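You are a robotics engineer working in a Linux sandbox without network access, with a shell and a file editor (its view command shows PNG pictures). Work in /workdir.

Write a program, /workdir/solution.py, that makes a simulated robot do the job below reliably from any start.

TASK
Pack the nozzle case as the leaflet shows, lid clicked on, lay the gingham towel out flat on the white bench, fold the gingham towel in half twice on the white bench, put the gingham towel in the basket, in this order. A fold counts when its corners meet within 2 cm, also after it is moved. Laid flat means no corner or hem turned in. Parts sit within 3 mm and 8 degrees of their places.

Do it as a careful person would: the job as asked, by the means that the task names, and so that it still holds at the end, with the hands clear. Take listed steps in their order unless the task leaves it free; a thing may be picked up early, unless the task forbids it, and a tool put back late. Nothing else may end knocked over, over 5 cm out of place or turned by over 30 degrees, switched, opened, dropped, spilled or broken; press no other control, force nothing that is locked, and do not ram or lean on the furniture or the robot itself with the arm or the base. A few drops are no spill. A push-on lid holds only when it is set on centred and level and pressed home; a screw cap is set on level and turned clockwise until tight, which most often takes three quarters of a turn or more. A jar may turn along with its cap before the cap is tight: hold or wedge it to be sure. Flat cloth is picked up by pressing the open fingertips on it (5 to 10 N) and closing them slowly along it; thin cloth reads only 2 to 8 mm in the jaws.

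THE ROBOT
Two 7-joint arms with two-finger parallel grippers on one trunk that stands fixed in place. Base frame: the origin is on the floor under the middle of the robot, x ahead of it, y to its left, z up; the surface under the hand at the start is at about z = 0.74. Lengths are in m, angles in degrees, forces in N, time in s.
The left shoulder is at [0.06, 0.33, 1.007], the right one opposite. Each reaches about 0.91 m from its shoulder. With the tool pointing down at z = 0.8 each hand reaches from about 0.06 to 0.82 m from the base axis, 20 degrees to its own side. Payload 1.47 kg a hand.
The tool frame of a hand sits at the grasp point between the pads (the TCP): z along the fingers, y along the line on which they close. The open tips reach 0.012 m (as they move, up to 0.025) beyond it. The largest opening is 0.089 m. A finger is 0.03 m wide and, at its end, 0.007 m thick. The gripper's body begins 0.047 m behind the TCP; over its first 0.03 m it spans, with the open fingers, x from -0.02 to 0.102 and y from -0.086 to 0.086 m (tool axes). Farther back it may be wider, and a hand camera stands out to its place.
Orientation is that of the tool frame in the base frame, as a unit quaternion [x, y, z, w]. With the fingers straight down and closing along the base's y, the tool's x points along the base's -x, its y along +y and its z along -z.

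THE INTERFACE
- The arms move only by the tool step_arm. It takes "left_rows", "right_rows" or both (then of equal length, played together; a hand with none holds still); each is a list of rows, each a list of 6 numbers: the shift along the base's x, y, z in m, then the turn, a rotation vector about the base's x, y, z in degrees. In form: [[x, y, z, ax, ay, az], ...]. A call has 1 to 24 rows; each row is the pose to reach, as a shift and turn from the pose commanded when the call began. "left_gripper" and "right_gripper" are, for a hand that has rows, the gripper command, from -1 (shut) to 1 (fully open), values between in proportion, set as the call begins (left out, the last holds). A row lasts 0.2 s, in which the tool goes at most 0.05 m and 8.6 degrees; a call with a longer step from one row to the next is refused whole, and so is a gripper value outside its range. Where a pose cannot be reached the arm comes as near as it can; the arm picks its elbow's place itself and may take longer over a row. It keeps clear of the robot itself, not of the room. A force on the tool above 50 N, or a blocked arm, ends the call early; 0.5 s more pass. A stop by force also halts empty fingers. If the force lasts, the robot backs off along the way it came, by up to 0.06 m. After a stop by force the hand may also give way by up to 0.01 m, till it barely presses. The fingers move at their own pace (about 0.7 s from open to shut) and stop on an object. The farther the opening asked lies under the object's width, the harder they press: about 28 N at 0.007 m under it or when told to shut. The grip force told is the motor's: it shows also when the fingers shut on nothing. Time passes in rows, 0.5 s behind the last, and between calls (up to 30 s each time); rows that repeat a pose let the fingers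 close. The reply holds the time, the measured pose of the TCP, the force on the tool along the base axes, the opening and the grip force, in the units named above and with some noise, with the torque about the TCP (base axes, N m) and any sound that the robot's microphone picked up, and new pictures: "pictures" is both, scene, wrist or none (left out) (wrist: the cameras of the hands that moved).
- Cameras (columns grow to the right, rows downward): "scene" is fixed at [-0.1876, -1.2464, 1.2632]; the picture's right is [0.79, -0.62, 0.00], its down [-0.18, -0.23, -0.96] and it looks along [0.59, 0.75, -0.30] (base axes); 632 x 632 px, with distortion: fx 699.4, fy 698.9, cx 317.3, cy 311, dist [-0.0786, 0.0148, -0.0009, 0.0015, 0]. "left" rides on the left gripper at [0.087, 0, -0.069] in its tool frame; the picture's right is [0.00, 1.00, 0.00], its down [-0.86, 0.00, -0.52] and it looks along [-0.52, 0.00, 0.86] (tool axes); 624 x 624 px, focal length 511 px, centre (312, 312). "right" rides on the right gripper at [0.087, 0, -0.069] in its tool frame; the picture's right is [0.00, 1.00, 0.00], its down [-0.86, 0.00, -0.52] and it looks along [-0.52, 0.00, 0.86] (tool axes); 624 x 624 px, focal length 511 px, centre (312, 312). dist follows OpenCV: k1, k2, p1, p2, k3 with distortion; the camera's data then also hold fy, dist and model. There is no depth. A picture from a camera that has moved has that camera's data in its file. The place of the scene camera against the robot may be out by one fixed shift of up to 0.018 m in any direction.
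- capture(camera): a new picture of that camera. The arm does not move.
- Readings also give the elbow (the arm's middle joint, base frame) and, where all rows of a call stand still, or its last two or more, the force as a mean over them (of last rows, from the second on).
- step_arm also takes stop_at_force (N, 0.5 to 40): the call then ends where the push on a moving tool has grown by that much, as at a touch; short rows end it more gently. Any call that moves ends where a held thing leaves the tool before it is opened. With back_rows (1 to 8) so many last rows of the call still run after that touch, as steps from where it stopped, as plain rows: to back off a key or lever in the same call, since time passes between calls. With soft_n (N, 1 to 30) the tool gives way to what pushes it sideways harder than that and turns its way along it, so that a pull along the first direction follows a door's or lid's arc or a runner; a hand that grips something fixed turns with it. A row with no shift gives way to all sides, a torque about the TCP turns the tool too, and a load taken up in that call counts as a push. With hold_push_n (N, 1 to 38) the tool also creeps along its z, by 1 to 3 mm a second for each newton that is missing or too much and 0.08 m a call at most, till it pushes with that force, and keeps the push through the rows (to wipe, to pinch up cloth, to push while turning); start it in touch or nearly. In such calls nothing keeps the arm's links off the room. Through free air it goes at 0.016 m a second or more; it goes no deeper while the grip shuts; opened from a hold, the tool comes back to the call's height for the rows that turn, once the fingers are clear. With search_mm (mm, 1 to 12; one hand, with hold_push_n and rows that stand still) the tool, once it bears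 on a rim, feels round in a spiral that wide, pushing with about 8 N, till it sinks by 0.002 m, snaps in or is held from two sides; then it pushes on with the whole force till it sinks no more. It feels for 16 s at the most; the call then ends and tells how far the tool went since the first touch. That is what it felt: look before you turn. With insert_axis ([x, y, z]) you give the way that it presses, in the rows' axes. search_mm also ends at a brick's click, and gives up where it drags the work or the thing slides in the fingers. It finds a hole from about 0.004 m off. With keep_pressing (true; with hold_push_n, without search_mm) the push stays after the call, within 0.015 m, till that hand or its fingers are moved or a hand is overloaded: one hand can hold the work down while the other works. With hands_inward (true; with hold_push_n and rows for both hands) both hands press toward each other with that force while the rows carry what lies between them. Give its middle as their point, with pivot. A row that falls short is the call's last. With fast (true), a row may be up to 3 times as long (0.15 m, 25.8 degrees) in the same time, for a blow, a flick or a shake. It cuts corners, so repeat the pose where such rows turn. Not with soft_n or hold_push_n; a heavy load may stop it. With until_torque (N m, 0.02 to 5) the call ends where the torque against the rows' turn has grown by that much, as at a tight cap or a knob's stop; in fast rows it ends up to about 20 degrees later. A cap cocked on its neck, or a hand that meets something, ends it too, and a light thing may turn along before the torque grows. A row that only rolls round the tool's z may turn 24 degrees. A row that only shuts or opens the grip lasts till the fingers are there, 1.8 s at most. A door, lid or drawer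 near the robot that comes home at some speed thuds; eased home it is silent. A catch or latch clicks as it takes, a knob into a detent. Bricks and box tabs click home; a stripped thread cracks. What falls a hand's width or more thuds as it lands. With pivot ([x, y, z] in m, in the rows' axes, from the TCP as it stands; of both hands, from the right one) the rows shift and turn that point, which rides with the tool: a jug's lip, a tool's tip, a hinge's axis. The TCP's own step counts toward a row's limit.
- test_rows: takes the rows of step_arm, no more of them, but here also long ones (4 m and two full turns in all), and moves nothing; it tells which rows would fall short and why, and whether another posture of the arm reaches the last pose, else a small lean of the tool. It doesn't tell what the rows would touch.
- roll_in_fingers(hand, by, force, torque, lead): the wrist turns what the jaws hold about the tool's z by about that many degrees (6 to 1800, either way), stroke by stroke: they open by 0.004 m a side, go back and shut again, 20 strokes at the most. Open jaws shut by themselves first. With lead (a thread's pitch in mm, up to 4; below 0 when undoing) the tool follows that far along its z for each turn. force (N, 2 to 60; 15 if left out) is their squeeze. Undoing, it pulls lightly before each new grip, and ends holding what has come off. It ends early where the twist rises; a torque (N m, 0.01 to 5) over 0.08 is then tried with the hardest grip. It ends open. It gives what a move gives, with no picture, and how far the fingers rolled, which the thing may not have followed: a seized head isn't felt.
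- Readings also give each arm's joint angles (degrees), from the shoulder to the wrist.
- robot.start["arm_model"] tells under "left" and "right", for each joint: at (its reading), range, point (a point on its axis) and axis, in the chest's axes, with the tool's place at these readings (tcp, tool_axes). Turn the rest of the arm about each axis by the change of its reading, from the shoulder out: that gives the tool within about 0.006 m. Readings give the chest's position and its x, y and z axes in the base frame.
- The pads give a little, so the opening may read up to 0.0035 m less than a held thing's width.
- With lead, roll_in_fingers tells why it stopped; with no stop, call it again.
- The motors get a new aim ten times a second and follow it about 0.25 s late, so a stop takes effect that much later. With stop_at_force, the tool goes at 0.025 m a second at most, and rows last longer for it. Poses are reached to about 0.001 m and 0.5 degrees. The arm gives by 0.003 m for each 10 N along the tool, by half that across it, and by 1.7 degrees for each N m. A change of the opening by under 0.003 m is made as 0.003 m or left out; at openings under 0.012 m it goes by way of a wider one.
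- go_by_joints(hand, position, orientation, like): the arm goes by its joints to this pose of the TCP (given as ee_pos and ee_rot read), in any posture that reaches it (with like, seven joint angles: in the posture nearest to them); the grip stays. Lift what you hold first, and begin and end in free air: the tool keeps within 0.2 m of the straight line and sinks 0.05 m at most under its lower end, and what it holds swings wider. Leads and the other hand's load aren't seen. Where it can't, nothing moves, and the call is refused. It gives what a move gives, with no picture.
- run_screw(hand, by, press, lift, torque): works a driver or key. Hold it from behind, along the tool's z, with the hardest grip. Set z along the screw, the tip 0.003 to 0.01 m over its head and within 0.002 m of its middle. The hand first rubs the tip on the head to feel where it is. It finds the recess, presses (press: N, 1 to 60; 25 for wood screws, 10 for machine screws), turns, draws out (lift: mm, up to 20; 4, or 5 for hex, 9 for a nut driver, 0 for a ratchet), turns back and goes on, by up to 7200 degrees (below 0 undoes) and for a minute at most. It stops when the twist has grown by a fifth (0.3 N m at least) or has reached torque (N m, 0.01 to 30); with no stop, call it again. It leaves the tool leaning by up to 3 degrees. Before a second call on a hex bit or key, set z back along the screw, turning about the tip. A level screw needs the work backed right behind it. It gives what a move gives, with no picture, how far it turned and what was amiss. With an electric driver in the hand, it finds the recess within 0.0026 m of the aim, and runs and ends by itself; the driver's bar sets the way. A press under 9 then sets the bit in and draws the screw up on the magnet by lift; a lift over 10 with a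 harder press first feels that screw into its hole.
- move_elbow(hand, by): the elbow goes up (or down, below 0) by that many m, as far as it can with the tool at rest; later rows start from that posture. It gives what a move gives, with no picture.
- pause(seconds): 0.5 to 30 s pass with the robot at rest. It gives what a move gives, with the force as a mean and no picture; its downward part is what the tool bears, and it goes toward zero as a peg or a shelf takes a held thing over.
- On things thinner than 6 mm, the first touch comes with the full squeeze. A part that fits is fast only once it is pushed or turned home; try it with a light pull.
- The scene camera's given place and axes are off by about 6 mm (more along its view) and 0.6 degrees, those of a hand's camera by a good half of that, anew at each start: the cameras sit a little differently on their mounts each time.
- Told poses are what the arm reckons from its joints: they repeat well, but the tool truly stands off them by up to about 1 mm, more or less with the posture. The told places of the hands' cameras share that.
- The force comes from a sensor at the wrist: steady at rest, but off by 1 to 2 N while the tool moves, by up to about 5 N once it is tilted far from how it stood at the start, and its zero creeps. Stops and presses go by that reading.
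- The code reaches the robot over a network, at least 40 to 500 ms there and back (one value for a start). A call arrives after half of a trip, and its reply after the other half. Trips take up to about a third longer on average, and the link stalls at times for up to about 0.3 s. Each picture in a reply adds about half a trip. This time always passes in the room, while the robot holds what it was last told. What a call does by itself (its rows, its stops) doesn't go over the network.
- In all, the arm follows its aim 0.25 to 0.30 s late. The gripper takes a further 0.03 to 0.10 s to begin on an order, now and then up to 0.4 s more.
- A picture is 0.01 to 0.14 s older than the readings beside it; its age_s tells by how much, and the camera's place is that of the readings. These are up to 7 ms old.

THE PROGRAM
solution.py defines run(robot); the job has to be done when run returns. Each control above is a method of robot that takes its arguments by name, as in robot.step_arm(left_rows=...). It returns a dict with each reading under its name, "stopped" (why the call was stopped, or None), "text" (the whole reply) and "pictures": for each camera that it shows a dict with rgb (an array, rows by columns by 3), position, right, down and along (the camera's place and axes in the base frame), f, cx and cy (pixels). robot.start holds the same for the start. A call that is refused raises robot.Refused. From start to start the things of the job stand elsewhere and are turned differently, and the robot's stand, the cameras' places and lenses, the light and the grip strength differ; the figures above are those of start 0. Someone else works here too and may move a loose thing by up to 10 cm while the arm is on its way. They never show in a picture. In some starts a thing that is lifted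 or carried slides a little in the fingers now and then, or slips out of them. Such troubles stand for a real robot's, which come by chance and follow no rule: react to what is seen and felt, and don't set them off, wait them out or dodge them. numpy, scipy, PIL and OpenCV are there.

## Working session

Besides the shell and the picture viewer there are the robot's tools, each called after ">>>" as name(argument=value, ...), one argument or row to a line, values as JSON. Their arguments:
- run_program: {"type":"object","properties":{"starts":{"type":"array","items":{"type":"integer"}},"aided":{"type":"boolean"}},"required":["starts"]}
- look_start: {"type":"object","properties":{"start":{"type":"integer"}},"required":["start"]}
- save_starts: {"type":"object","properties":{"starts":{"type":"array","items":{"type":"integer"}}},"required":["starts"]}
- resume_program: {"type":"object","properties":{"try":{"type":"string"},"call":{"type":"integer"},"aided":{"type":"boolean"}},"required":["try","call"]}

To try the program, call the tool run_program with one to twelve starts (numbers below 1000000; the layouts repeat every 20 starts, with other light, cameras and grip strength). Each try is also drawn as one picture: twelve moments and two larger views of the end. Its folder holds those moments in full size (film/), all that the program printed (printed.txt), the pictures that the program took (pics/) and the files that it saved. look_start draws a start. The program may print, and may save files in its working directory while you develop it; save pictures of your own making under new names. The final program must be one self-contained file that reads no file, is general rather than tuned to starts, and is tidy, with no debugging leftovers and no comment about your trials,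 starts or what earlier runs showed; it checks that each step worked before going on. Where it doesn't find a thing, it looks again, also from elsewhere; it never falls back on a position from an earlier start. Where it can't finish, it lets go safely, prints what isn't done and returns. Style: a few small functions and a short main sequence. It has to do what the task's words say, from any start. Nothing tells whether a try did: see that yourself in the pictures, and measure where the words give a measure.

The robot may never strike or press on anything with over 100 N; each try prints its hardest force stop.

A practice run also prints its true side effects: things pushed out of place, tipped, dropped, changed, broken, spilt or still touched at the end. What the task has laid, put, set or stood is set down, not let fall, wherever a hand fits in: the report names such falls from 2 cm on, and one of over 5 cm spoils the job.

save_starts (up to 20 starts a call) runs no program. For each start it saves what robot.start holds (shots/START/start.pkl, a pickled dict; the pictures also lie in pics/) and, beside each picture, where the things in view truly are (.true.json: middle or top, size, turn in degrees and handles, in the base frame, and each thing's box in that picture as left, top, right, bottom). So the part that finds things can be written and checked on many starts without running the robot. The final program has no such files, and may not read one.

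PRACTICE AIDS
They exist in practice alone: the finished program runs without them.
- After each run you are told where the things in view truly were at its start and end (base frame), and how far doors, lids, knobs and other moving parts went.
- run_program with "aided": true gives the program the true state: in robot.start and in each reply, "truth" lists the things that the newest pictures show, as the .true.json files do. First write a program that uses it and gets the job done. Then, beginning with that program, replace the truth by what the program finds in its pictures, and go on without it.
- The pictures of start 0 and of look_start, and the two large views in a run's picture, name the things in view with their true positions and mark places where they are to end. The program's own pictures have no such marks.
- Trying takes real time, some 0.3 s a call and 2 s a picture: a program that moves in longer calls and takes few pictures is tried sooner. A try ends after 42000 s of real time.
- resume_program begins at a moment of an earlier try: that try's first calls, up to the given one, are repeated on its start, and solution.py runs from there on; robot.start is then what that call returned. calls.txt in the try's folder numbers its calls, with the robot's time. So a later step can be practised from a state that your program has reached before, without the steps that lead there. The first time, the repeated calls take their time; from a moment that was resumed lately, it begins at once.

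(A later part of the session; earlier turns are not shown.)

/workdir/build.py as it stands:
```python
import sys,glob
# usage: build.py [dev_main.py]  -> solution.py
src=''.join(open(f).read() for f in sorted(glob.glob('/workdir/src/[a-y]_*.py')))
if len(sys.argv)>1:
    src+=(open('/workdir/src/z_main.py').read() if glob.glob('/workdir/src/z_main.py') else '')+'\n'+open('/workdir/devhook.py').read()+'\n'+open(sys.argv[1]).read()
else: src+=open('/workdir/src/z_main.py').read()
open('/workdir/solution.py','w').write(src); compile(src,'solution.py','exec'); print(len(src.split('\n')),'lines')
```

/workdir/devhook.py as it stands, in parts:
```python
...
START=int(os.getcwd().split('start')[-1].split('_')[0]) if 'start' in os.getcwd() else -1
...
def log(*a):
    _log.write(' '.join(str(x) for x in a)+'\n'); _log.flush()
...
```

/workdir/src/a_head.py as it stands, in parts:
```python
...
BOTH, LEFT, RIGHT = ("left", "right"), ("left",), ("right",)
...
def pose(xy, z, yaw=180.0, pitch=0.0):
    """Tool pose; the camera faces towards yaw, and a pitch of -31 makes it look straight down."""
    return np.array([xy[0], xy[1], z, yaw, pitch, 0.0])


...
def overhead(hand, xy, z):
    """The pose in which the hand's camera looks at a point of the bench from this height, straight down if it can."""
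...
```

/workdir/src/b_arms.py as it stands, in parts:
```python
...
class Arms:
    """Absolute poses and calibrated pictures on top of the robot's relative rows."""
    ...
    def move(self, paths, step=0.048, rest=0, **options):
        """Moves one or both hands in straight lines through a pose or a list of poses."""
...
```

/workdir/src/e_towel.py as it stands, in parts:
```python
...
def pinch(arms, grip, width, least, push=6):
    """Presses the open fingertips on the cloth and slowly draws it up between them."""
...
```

View /workdir/v/z3.png

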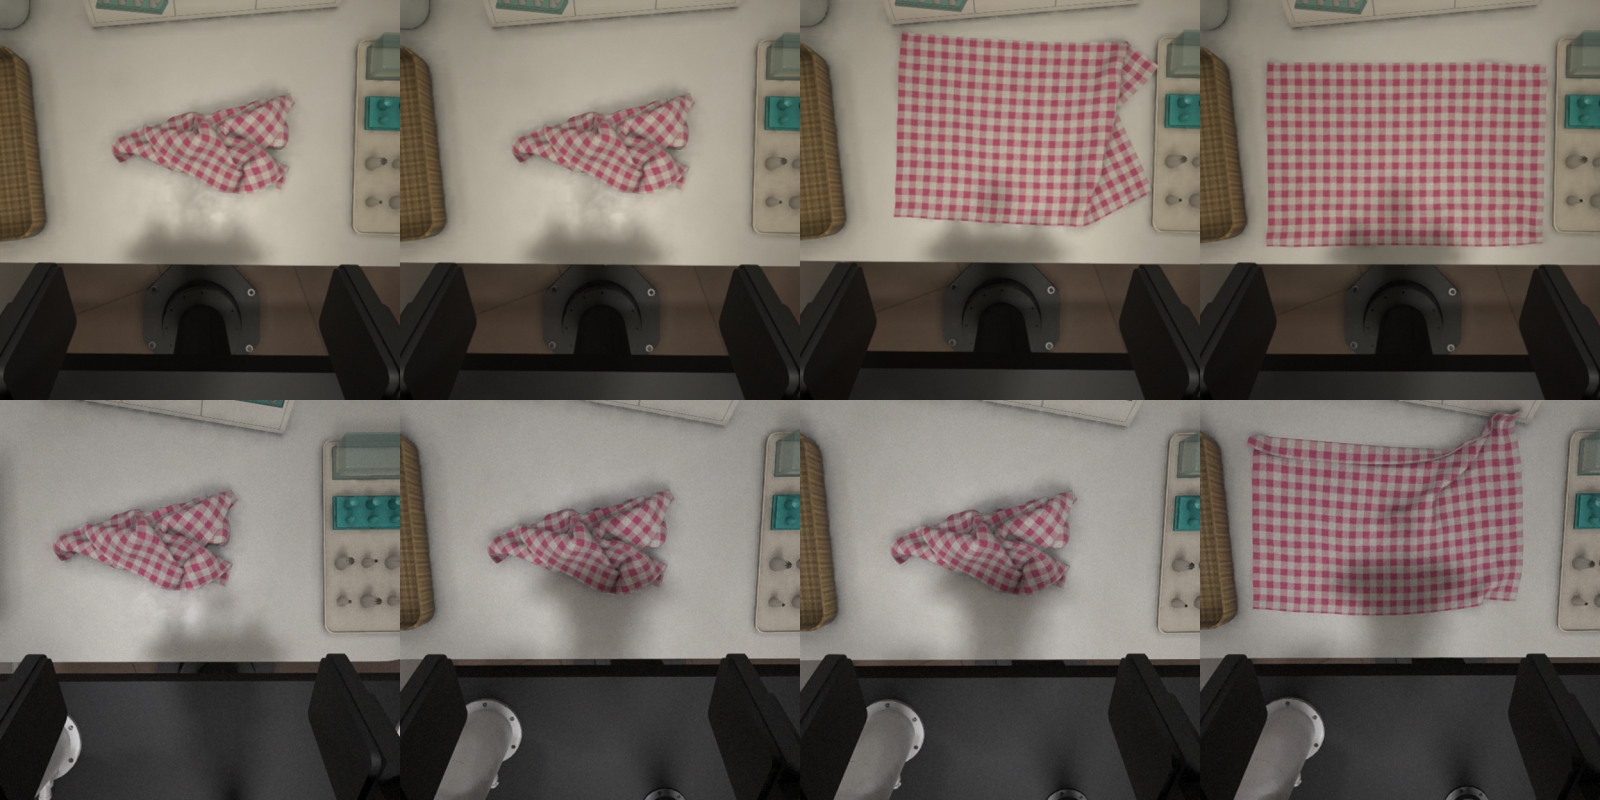

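```bash
cd /workdir; cp -r src src_bak_017
cat > m_elb.py <<'E'
def J(arms,tag):
    l=arms.last; log('J',tag,l['time_s'],*[f"{h[0]}{np.round(l[h+'_joint angles']).astype(int).tolist()} e{np.round(l[h+'_elbow'],2).tolist()} p{np.round(l[h+'_ee_pos'],3).tolist()}" for h in BOTH])
def up(arms,h):
    try:
        arms.last=arms.robot.move_elbow(hand=h,by=0.2); log('   UP',h,arms.last['stopped'],arms.last['text'][:160].replace('\n',' | '))
    except arms.robot.Refused as e: log('   REFUSED',e)
def go(arms,tag,paths):
    try: arms.move(paths)
    except Setback as e: log('SETBACK',e)
    J(arms,tag)
    for h in paths:
        if abs(arms.last[h+'_joint angles'][2])>30: up(arms,h); J(arms,' after')
def run(robot):
    arms=Arms(robot); f,m={13:(.2,-.01),12:(.35,.01),4:(.25,-.05)}[START%20]; J(arms,'start')
    ov={"left": overhead("left", (f + 0.11, m), 1.3),"right": pose((max(f + 0.12, 0.4), m - 0.46), 0.92)}
    go(arms,'ov',ov)
    go(arms,'farhem',{'left':pose((f+.3,m+.21),.84,90),'right':pose((f+.3,m-.21),.84,270)})
    go(arms,'nearhem',{'left':pose((f+.1,m+.21),.84,90),'right':pose((f+.1,m-.21),.84,270)})
    go(arms,'nearhem2',{'left':pose((f+.04,m+.22),.80,90),'right':pose((f+.04,m-.22),.80,270)})
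    go(arms,'ov',ov)
    go(arms,'pre',{'left':pose((f+.06,m+.12),.9),'right':pose((f+.31,m-.12),.9)})
    go(arms,'fold',{'left':pose((f+.06,m),.84),'right':pose((f+.31,m),.84)})
    go(arms,'high',{'left':pose((f+.06,m),1.01),'right':pose((f+.31,m),1.01)})
    go(arms,'turn',{'left':[pose((f+.12,m+.09),1.01,135),pose((f+.22,m+.125),1.01,90),pose((f+.36,m+.125),1.01,90)],'right':[pose((f+.3,m-.09),1.01,135),pose((f+.22,m-.125),1.01,90),pose((f+.36,m-.125),1.01,90)]})
    go(arms,'lay',{'left':pose((f+.08,m+.125),.82,90),'right':pose((f+.08,m-.125),.82,90)})
    go(arms,'ov',ov)
E
python build.py m_elb.py
```

```text
870 lines
```

>>> run_program(
  starts=[713,712,704],
)

```text
start 713: the program ran to its end; ended at 55 s after 28 calls; force stops 0; side effects: none; picture: runs/018_start713/film.png
truly, at the start (base frame, m): nozzle case middle [0.453, -0.385, 0.76], turned -93.0 degrees; large piping nozzle middle [0.372, -0.316, 0.764], turned -93.0 degrees; large piping nozzle middle [0.305, -0.355, 0.764], turned -93.0 degrees; large piping nozzle middle [0.367, -0.402, 0.764], turned -93.0 degrees; large piping nozzle middle [0.3, -0.441, 0.764], turned -93.0 degrees; small piping nozzle middle [0.307, -0.312, 0.759], turned -93.0 degrees; small piping nozzle middle [0.37, -0.359, 0.759], turned -93.0 degrees; small piping nozzle middle [0.302, -0.398, 0.759], turned -93.0 degrees; small piping nozzle middle [0.365, -0.445, 0.759], turned -93.0 degrees; nozzle case lid middle [0.538, -0.39, 0.769], turned -93.0 degrees; gingham towel middle [0.404, -0.027, 0.762], its own corners [[0.391, -0.003, 0.741], [0.473, -0.15, 0.745], [0.324, -0.132, 0.741], [0.367, 0.143, 0.761]], 21% lying open; white bench top [0.546, -0.005, 0.74], turned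 -90.0 degrees; nozzle leaflet middle [0.716, -0.041, 0.873], turned -84.0 degrees; draining tray middle [0.413, -0.383, 0.744], turned -93.0 degrees; basket middle [0.399, 0.371, 0.762], turned -89.0 degrees
truly, at the end (base frame, m): nozzle case middle [0.453, -0.385, 0.76], turned -93.0 degrees; large piping nozzle middle [0.372, -0.316, 0.764], turned -93.0 degrees; large piping nozzle middle [0.305, -0.355, 0.764], turned -93.0 degrees; large piping nozzle middle [0.367, -0.402, 0.764], turned -93.0 degrees; large piping nozzle middle [0.3, -0.441, 0.764], turned -93.0 degrees; small piping nozzle middle [0.307, -0.312, 0.759], turned -93.0 degrees; small piping nozzle middle [0.37, -0.359, 0.759], turned -93.0 degrees; small piping nozzle middle [0.302, -0.398, 0.759], turned -93.0 degrees; small piping nozzle middle [0.365, -0.445, 0.759], turned -93.0 degrees; nozzle case lid middle [0.538, -0.39, 0.769], turned -93.0 degrees; gingham towel middle [0.404, -0.027, 0.762], its own corners [[0.391, -0.003, 0.741], [0.473, -0.15, 0.745], [0.324, -0.132, 0.741], [0.367, 0.143, 0.761]], 21% lying open; white bench top [0.546, -0.005, 0.74], turned -90.0 degrees; draining tray middle [0.413, -0.383, 0.744], turned -93.0 degrees

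start 712: the program ran to its end; ended at 46 s after 18 calls; force stops 0; side effects: none; picture: runs/018_start712/film.png
truly, at the start (base frame, m): nozzle case middle [0.605, -0.347, 0.76], turned -91.0 degrees; large piping nozzle middle [0.521, -0.281, 0.764], turned -91.0 degrees; large piping nozzle middle [0.455, -0.323, 0.764], turned -91.0 degrees; large piping nozzle middle [0.52, -0.367, 0.764], turned -91.0 degrees; large piping nozzle middle [0.454, -0.409, 0.764], turned -91.0 degrees; small piping nozzle middle [0.456, -0.28, 0.759], turned -91.0 degrees; small piping nozzle middle [0.52, -0.324, 0.759], turned -91.0 degrees; small piping nozzle middle [0.455, -0.366, 0.759], turned -91.0 degrees; small piping nozzle middle [0.519, -0.41, 0.759], turned -91.0 degrees; nozzle case lid middle [0.69, -0.348, 0.769], turned -91.0 degrees; gingham towel middle [0.554, -0.027, 0.762], its own corners [[0.541, -0.003, 0.741], [0.623, -0.15, 0.745], [0.474, -0.132, 0.741], [0.517, 0.143, 0.761]], 21% lying open; white bench top [0.696, -0.005, 0.74], turned -90.0 degrees; basket top [0.534, 0.402, 0.745], turned -83.0 degrees; draining tray middle [0.565, -0.346, 0.744], turned -91.0 degrees; basket middle [0.534, 0.402, 0.762], turned -83.0 degrees
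truly, at the end (base frame, m): nozzle case middle [0.605, -0.347, 0.76], turned -91.0 degrees; large piping nozzle middle [0.521, -0.281, 0.764], turned -91.0 degrees; large piping nozzle middle [0.455, -0.323, 0.764], turned -91.0 degrees; large piping nozzle middle [0.52, -0.367, 0.764], turned -91.0 degrees; large piping nozzle middle [0.454, -0.409, 0.764], turned -91.0 degrees; small piping nozzle middle [0.456, -0.28, 0.759], turned -91.0 degrees; small piping nozzle middle [0.52, -0.324, 0.759], turned -91.0 degrees; small piping nozzle middle [0.455, -0.366, 0.759], turned -91.0 degrees; small piping nozzle middle [0.519, -0.41, 0.759], turned -91.0 degrees; nozzle case lid middle [0.69, -0.348, 0.769], turned -91.0 degrees; gingham towel middle [0.554, -0.027, 0.762], its own corners [[0.541, -0.003, 0.741], [0.623, -0.15, 0.745], [0.474, -0.132, 0.741], [0.517, 0.143, 0.761]], 21% lying open; white bench top [0.696, -0.005, 0.74], turned -90.0 degrees; basket top [0.534, 0.402, 0.745], turned -83.0 degrees; draining tray middle [0.565, -0.346, 0.744], turned -91.0 degrees

start 704: the program ran to its end; ended at 48 s after 19 calls; force stops 0; side effects: none; picture: runs/018_start704/film.png
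truly, at the start (base frame, m): nozzle case middle [0.503, -0.43, 0.76], turned -88.0 degrees; large piping nozzle middle [0.416, -0.369, 0.764], turned -88.0 degrees; large piping nozzle middle [0.353, -0.414, 0.764], turned -88.0 degrees; large piping nozzle middle [0.419, -0.455, 0.764], turned -88.0 degrees; large piping nozzle middle [0.356, -0.5, 0.764], turned -88.0 degrees; small piping nozzle middle [0.351, -0.371, 0.759], turned -88.0 degrees; small piping nozzle middle [0.418, -0.412, 0.759], turned -88.0 degrees; small piping nozzle middle [0.354, -0.457, 0.759], turned -88.0 degrees; small piping nozzle middle [0.421, -0.498, 0.759], turned -88.0 degrees; nozzle case lid middle [0.588, -0.427, 0.769], turned -88.0 degrees; gingham towel middle [0.454, -0.077, 0.762], its own corners [[0.441, -0.053, 0.741], [0.523, -0.2, 0.745], [0.374, -0.182, 0.741], [0.417, 0.093, 0.761]], 21% lying open; white bench top [0.596, -0.055, 0.74], turned -90.0 degrees; basket top [0.484, 0.351, 0.745], turned -87.0 degrees; nozzle leaflet middle [0.756, -0.03, 0.873], turned -81.0 degrees; draining tray middle [0.463, -0.432, 0.744], turned -88.0 degrees; basket middle [0.484, 0.351, 0.762], turned -87.0 degrees
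truly, at the end (base frame, m): nozzle case middle [0.503, -0.43, 0.76], turned -88.0 degrees; large piping nozzle middle [0.416, -0.369, 0.764], turned -88.0 degrees; large piping nozzle middle [0.353, -0.414, 0.764], turned -88.0 degrees; large piping nozzle middle [0.419, -0.455, 0.764], turned -88.0 degrees; large piping nozzle middle [0.356, -0.5, 0.764], turned -88.0 degrees; small piping nozzle middle [0.351, -0.371, 0.759], turned -88.0 degrees; small piping nozzle middle [0.418, -0.412, 0.759], turned -88.0 degrees; small piping nozzle middle [0.354, -0.457, 0.759], turned -88.0 degrees; small piping nozzle middle [0.421, -0.498, 0.759], turned -88.0 degrees; nozzle case lid middle [0.588, -0.427, 0.769], turned -88.0 degrees; gingham towel middle [0.454, -0.077, 0.762], its own corners [[0.441, -0.053, 0.741], [0.523, -0.2, 0.745], [0.374, -0.182, 0.741], [0.417, 0.093, 0.761]], 21% lying open; white bench top [0.596, -0.055, 0.74], turned -90.0 degrees; basket top [0.484, 0.351, 0.745], turned -87.0 degrees; draining tray middle [0.463, -0.432, 0.744], turned -88.0 degrees
```

```bash
cd /workdir; for s in 713 704; do grep -E '^J|UP|REFUSED|SETBACK' runs/018_start$s/log.txt | sed 's/, / /g; s/ p\[[^]]*\]//g' | cut -c1-175; done
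```

```text
J start 0.0 l[6 24 33 85 -13 75 -141] e[0.21 0.29 1.26] r[-75 -18 54 122 16 70 152] e[0.08 -0.26 1.29]
J ov 7.1 l[-12 -52 48 109 21 82 33] e[-0.14 0.25 1.21] r[-44 -18 20 142 7 55 -28] e[0.04 -0.29 1.3]
   UP left None time_s: 9.2 | left_ee_pos: [0.2718 -0.0101 1.1963] | left_ee_rot: [0.964 0.0 0.265 0.001] | left_contact_force: [0.3 0.4 -0.4] | left_wrist_torque: [-0.04 0.01
J  after 9.2 l[71 -22 4 108 -28 85 74] e[0.04 0.39 1.3] r[-44 -18 20 142 7 55 -28] e[0.04 -0.29 1.3]
J farhem 12.7 l[130 -23 -111 128 -30 47 -52] e[0.18 0.4 1.27] r[-22 10 36 130 -9 43 -70] e[0.16 -0.34 1.29]
   UP left None time_s: 13.9 | left_ee_pos: [0.4996 0.1995 0.8398] | left_ee_rot: [-0.706 0.708 -0.001 -0.001] | left_contact_force: [-0.1 -0.1 0.0] | left_wrist_torque: [0.01
J  after 13.9 l[148 -13 -131 129 -14 43 -63] e[0.17 0.35 1.28] r[-22 10 37 130 -9 43 -70] e[0.16 -0.34 1.29]
   UP right None time_s: 14.8 | left_ee_pos: [0.4996 0.1996 0.8398] | left_ee_rot: [-0.706 0.708 -0.002 -0.001] | left_contact_force: [-0.2 -0.1 0.2] | left_wrist_torque: [0.0
J  after 14.8 l[148 -13 -131 129 -14 43 -63] e[0.17 0.35 1.28] r[-22 10 37 130 -9 43 -70] e[0.16 -0.34 1.29]
J nearhem 16.6 l[162 40 -128 163 40 52 -92] e[-0.08 0.24 1.25] r[-7 -35 36 166 28 47 -86] e[-0.07 -0.28 1.27]
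   UP left None time_s: 17.7 | left_ee_pos: [0.2998 0.2001 0.8398] | left_ee_rot: [-0.706 0.708 0.002 -0.001] | left_contact_force: [-0.1 -0.3 0.0] | left_wrist_torque: [0.04 
J  after 17.7 l[168 36 -135 164 33 48 -86] e[-0.07 0.27 1.27] r[-7 -35 36 166 28 47 -86] e[-0.07 -0.28 1.27]
   UP right None time_s: 19.0 | left_ee_pos: [0.2999 0.2001 0.8399] | left_ee_rot: [-0.706 0.708 0.002 -0.001] | left_contact_force: [0.0 -0.1 0.0] | left_wrist_torque: [0.02 
J  after 19.0 l[168 36 -135 164 33 48 -87] e[-0.07 0.27 1.27] r[17 -30 9 168 7 43 -70] e[-0.04 -0.35 1.29]
J nearhem2 20.1 l[175 48 -125 175 52 50 -90] e[-0.13 0.27 1.23] r[22 -39 11 180 11 38 -68] e[-0.08 -0.38 1.27]
   UP left None time_s: 21.0 | left_ee_pos: [0.2406 0.2105 0.8001] | left_ee_rot: [0.709 -0.705 0.001 -0.001] | left_contact_force: [-0.1 0.0 -0.1] | left_wrist_torque: [0.01 
J  after 21.0 l[175 48 -125 175 51 50 -90] e[-0.13 0.27 1.23] r[22 -39 11 180 11 38 -68] e[-0.08 -0.38 1.27]
J ov 24.5 l[148 71 -137 110 43 94 14] e[-0.15 0.16 1.14] r[-25 -16 2 142 1 54 -23] e[0.03 -0.32 1.3]
   UP left None time_s: 25.8 | left_ee_pos: [0.2696 -0.005 1.1862] | left_ee_rot: [0.966 -0.019 0.258 0.004] | left_contact_force: [0.4 -0.4 -0.5] | left_wrist_torque: [0.05 0
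J  after 25.8 l[175 48 -134 112 16 79 35] e[-0.13 0.28 1.23] r[-24 -16 2 142 1 54 -23] e[0.03 -0.32 1.3]
J pre 29.0 l[160 63 -120 152 51 78 5] e[-0.16 0.2 1.17] r[-4 10 29 118 -6 54 28] e[0.16 -0.31 1.29]
   UP left None time_s: 30.2 | left_ee_pos: [0.2598 0.11 0.9] | left_ee_rot: [1.0 0.002 0.002 0.0] | left_contact_force: [-0.3 0.0 -0.3] | left_wrist_torque: [-0.01 -0.05 0.0]
J  after 30.2 l[175 46 -130 154 37 65 17] e[-0.12 0.27 1.23] r[-4 10 29 118 -6 54 28] e[0.16 -0.31 1.29]
J fold 31.4 l[151 37 -94 139 48 55 24] e[-0.07 0.2 1.24] r[10 27 28 106 -16 51 46] e[0.23 -0.27 1.25]
   UP left None time_s: 32.9 | left_ee_pos: [0.2606 -0.0099 0.8401] | left_ee_rot: [1.0 -0.003 0.0 0.001] | left_contact_force: [0.1 -0.1 -0.3] | left_wrist_torque: [0.01 0.0 
J  after 32.9 l[163 10 -104 142 14 40 48] e[0.04 0.27 1.3] r[10 27 28 107 -16 50 46] e[0.23 -0.27 1.25]
J high 35.1 l[162 41 -120 124 35 81 29] e[-0.09 0.23 1.25] r[9 17 32 91 -9 75 42] e[0.18 -0.28 1.27]
   UP left None time_s: 36.2 | left_ee_pos: [0.2598 -0.0101 1.0098] | left_ee_rot: [1.0 0.002 0.0 0.002] | left_contact_force: [0.1 0.0 -0.1] | left_wrist_torque: [0.0 0.01 0.
J  after 36.2 l[173 31 -125 125 26 76 37] e[-0.06 0.27 1.27] r[9 17 32 91 -9 75 41] e[0.18 -0.28 1.27]
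   UP right None time_s: 37.2 | left_ee_pos: [0.2598 -0.0102 1.01] | left_ee_rot: [1.0 0.002 0.0 0.002] | left_contact_force: [0.1 -0.1 -0.1] | left_wrist_torque: [0.01 0.01 0
J  after 37.2 l[173 31 -125 125 26 76 37] e[-0.06 0.27 1.27] r[9 17 32 91 -9 75 41] e[0.18 -0.28 1.27]
J turn 42.1 l[154 -22 -121 93 -19 76 -54] e[0.2 0.35 1.27] r[0 12 24 95 -5 74 115] e[0.17 -0.31 1.28]
   UP left None time_s: 43.2 | left_ee_pos: [0.5588 0.1154 1.011] | left_ee_rot: [-0.707 0.708 -0.002 0.001] | left_contact_force: [-0.1 -0.1 0.0] | left_wrist_torque: [0.02 -
J  after 43.2 l[161 -18 -130 94 -14 75 -57] e[0.19 0.33 1.27] r[0 12 24 95 -5 74 115] e[0.17 -0.31 1.28]
J lay 46.2 l[164 33 -114 158 44 46 -78] e[-0.06 0.24 1.26] r[13 -20 32 162 18 37 119] e[-0.0 -0.32 1.3]
   UP left None time_s: 47.3 | left_ee_pos: [0.2799 0.115 0.8197] | left_ee_rot: [-0.707 0.708 -0.001 0.001] | left_contact_force: [0.0 -0.1 -0.1] | left_wrist_torque: [0.02 0
J  after 47.3 l[170 27 -120 159 36 42 -72] e[-0.04 0.27 1.28] r[13 -20 32 162 18 37 119] e[-0.01 -0.32 1.3]
   UP right None time_s: 48.5 | left_ee_pos: [0.2798 0.1152 0.8198] | left_ee_rot: [-0.707 0.708 -0.002 0.001] | left_contact_force: [-0.2 0.0 -0.2] | left_wrist_torque: [0.02
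J  after 48.5 l[170 27 -120 159 36 42 -72] e[-0.04 0.27 1.28] r[33 -18 10 163 5 35 128] e[0.02 -0.34 1.3]
J ov 52.8 l[149 68 -135 107 40 92 18] e[-0.14 0.17 1.15] r[27 -23 -46 141 -20 58 -6] e[0.0 -0.4 1.29]
   UP left None time_s: 54.1 | left_ee_pos: [0.2721 -0.0105 1.1949] | left_ee_rot: [0.964 0.0 0.266 0.002] | left_contact_force: [0.3 -0.3 -0.4] | left_wrist_torque: [0.04 0.0
J  after 54.1 l[175 46 -133 110 13 79 40] e[-0.12 0.28 1.24] r[27 -23 -46 141 -20 58 -6] e[0.0 -0.4 1.29]
   UP right None time_s: 55.2 | left_ee_pos: [0.2721 -0.0106 1.1952] | left_ee_rot: [0.964 0.001 0.267 0.003] | left_contact_force: [0.2 -0.2 -0.4] | left_wrist_torque: [0.03 
J  after 55.2 l[175 46 -133 110 14 79 40] e[-0.12 0.28 1.24] r[18 -20 -39 141 -15 56 -10] e[0.01 -0.38 1.3]
J start 0.0 l[10 25 28 83 -12 75 -141] e[0.22 0.28 1.25] r[-69 -20 43 117 14 78 149] e[0.07 -0.26 1.29]
J ov 7.3 l[-5 -29 54 102 0 75 50] e[-0.05 0.28 1.28] r[-44 -13 15 139 4 54 -31] e[0.06 -0.31 1.3]
   UP left None time_s: 9.1 | left_ee_pos: [0.3205 -0.0501 1.1957] | left_ee_rot: [0.964 0.0 0.267 0.002] | left_contact_force: [-0.4 0.1 -0.2] | left_wrist_torque: [-0.01 -0.
J  after 9.1 l[37 -15 27 101 -21 78 66] e[0.02 0.33 1.3] r[-44 -13 15 139 4 54 -31] e[0.06 -0.31 1.3]
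J farhem 12.8 l[32 19 -14 115 7 46 -76] e[0.19 0.26 1.27] r[-24 17 33 120 -13 46 -72] e[0.19 -0.36 1.27]
   UP right None time_s: 13.9 | left_ee_pos: [0.5501 0.1596 0.8406] | left_ee_rot: [-0.707 0.707 -0.001 -0.002] | left_contact_force: [0.0 0.1 0.1] | left_wrist_torque: [-0.01
J  after 13.9 l[32 19 -14 115 7 46 -76] e[0.19 0.26 1.27] r[-24 17 33 121 -13 46 -72] e[0.19 -0.36 1.27]
J nearhem 15.9 l[42 -13 -12 154 -4 39 -56] e[0.05 0.35 1.3] r[-17 -25 33 161 20 42 -92] e[-0.01 -0.28 1.29]
   UP right None time_s: 17.1 | left_ee_pos: [0.3498 0.1602 0.8397] | left_ee_rot: [0.707 -0.707 -0.001 0.001] | left_contact_force: [0.1 0.3 0.3] | left_wrist_torque: [-0.04 
J  after 17.1 l[42 -13 -12 154 -4 39 -56] e[0.05 0.35 1.3] r[-7 -23 23 161 13 41 -86] e[-0.01 -0.3 1.3]
J nearhem2 18.3 l[42 -18 -8 167 -6 30 -51] e[0.04 0.36 1.3] r[-2 -30 22 174 19 34 -88] e[-0.04 -0.31 1.29]
J ov 22.1 l[19 -18 40 102 -15 76 61] e[-0.0 0.31 1.3] r[-43 -13 14 139 4 54 -32] e[0.06 -0.31 1.3]
   UP left None time_s: 23.5 | left_ee_pos: [0.321 -0.0508 1.196] | left_ee_rot: [0.964 -0.002 0.266 0.004] | left_contact_force: [-0.1 -0.1 -0.1] | left_wrist_torque: [-0.01 
J  after 23.5 l[40 -14 24 101 -22 78 66] e[0.03 0.33 1.3] r[-42 -13 14 139 4 54 -32] e[0.06 -0.31 1.3]
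J pre 26.7 l[41 -16 5 145 2 51 45] e[0.04 0.35 1.3] r[-18 18 39 110 -14 56 28] e[0.19 -0.34 1.27]
   UP right None time_s: 28.2 | left_ee_pos: [0.3093 0.0695 0.9001] | left_ee_rot: [1.0 0.0 0.0 -0.003] | left_contact_force: [-0.3 0.2 0.3] | left_wrist_torque: [-0.02 -0.05 
J  after 28.2 l[41 -16 5 145 2 51 45] e[0.04 0.35 1.3] r[8 14 11 110 -3 55 20] e[0.18 -0.3 1.28]
J fold 30.4 l[45 8 12 130 -3 42 58] e[0.12 0.26 1.29] r[21 28 10 101 -6 51 33] e[0.23 -0.26 1.24]
J high 32.8 l[44 -4 12 115 1 70 56] e[0.07 0.3 1.3] r[20 20 11 85 -4 76 32] e[0.19 -0.27 1.27]
J turn 37.8 l[33 27 -11 74 5 79 -68] e[0.22 0.24 1.24] r[15 19 1 85 0 76 106] e[0.2 -0.29 1.27]
J lay 41.0 l[44 -3 -1 148 0 35 -46] e[0.09 0.31 1.3] r[22 -15 9 160 4 35 117] e[0.04 -0.33 1.3]
J ov 45.5 l[26 -16 35 101 -18 77 63] e[0.01 0.32 1.3] r[17 -18 -42 138 -14 56 -16] e[0.02 -0.38 1.3]
   UP left None time_s: 46.6 | left_ee_pos: [0.3218 -0.0494 1.1959] | left_ee_rot: [0.964 -0.002 0.267 0.003] | left_contact_force: [-0.1 0.0 -0.5] | left_wrist_torque: [-0.01
J  after 46.6 l[26 -16 35 102 -18 77 63] e[0.01 0.32 1.3] r[17 -18 -42 138 -14 56 -16] e[0.02 -0.38 1.3]
   UP right None time_s: 47.9 | left_ee_pos: [0.3218 -0.0495 1.1959] | left_ee_rot: [0.964 -0.002 0.267 0.003] | left_contact_force: [0.1 -0.1 -0.6] | left_wrist_torque: [-0.0
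J  after 47.9 l[26 -16 35 101 -18 77 63] e[0.01 0.32 1.3] r[3 -15 -30 139 -9 55 -21] e[0.03 -0.36 1.3]
```

```bash
cd /workdir; grep -E '^J|REFUSED|SETBACK' runs/018_start712/log.txt | sed 's/, / /g; s/ p\[[^]]*\]//g' | cut -c1-130; grep -n "forearm" -B3 runs/017_start705/log.txt | cut -c1-220 | head -8
```

```text
J start 0.0 l[28 0 5 108 0 73 -146] e[0.1 0.3 1.3] r[-64 -42 40 128 26 87 147] e[0.02 -0.17 1.25]
J ov 7.0 l[10 -17 34 104 -13 69 48] e[0.01 0.31 1.3] r[-39 -5 22 130 3 54 -18] e[0.09 -0.33 1.3]
J  after 8.0 l[10 -17 34 104 -13 69 47] e[0.01 0.31 1.3] r[-39 -5 22 130 3 54 -18] e[0.09 -0.33 1.3]
J farhem 12.3 l[6 32 6 94 -4 54 -77] e[0.26 0.3 1.23] r[-16 39 36 91 -26 58 -62] e[0.28 -0.36 1.21]
J  after 13.7 l[6 32 6 94 -4 54 -77] e[0.26 0.3 1.23] r[6 34 8 92 -6 55 -74] e[0.26 -0.3 1.22]
J nearhem 16.2 l[7 0 9 140 0 40 -75] e[0.11 0.32 1.3] r[6 1 13 140 0 40 -71] e[0.11 -0.31 1.3]
J nearhem2 17.2 l[8 -5 10 154 2 30 -74] e[0.09 0.32 1.3] r[7 -4 14 153 1 30 -71] e[0.09 -0.31 1.3]
J ov 21.6 l[-10 -24 48 104 -1 68 39] e[-0.02 0.28 1.29] r[-15 -5 -1 130 0 54 -16] e[0.09 -0.34 1.3]
J  after 22.7 l[-1 -20 42 104 -7 68 44] e[-0.0 0.29 1.3] r[-15 -5 -1 130 0 54 -16] e[0.09 -0.34 1.3]
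J pre 26.2 l[1 -9 28 137 5 51 26] e[0.06 0.3 1.3] r[12 37 12 76 -8 67 24] e[0.27 -0.27 1.21]
J fold 27.7 l[9 13 34 126 -11 43 50] e[0.16 0.28 1.28] r[24 54 11 58 -10 69 34] e[0.3 -0.21 1.14]
J  after 28.7 l[9 13 34 126 -11 43 50] e[0.16 0.28 1.28] r[24 54 11 58 -10 69 34] e[0.3 -0.21 1.14]
J high 31.1 l[7 -1 35 111 1 70 42] e[0.1 0.3 1.3] r[24 42 12 52 -8 78 33] e[0.27 -0.23 1.19]
J  after 32.1 l[7 -1 35 111 1 70 42] e[0.1 0.3 1.3] r[24 42 12 52 -8 78 33] e[0.27 -0.23 1.19]
J turn 37.1 l[5 41 22 55 -15 80 -67] e[0.29 0.29 1.2] r[20 39 -4 56 2 77 107] e[0.27 -0.25 1.2]
J lay 40.2 l[-1 5 28 139 -5 37 -58] e[0.13 0.31 1.29] r[30 6 0 137 0 37 120] e[0.13 -0.29 1.29]
J ov 44.5 l[-21 -30 54 104 7 68 33] e[-0.03 0.25 1.28] r[11 -5 -26 130 -3 54 -14] e[0.08 -0.35 1.3]
J  after 46.1 l[19 -16 27 104 -16 69 49] e[0.02 0.32 1.3] r[11 -5 -26 130 -3 54 -14] e[0.08 -0.35 1.3]
111-     TRUE towel [[0.577, -0.096, 0.741], [0.584, -0.084, 0.745], [0.582, 0.229, 0.742], [0.58, 0.222, 0.741]] top 0.754 open 0.51
112-STATE fold1 [320, 228, 320, 234] [2, 2, 7, 6] 0.515
113-VAR side -1
114:    180.1 r[0.5319, -0.0958, 0.9025]y180 F[-0.8, 2.0, -0.5] o64.9 e[0.15, -0.22, 1.27] l[0.3665, 0.1667, 0.9363]y179 F[-0.4, -0.4, 0.3] o64.5 e[0.1, 0.5, 1.25] w0.065  STOP stopped in row 9 (left hand): the arm was b
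115:SETBACK stopped in row 9 (left hand): the arm was blocked (forearm on something outside); the commanded pose is now the measured one
```

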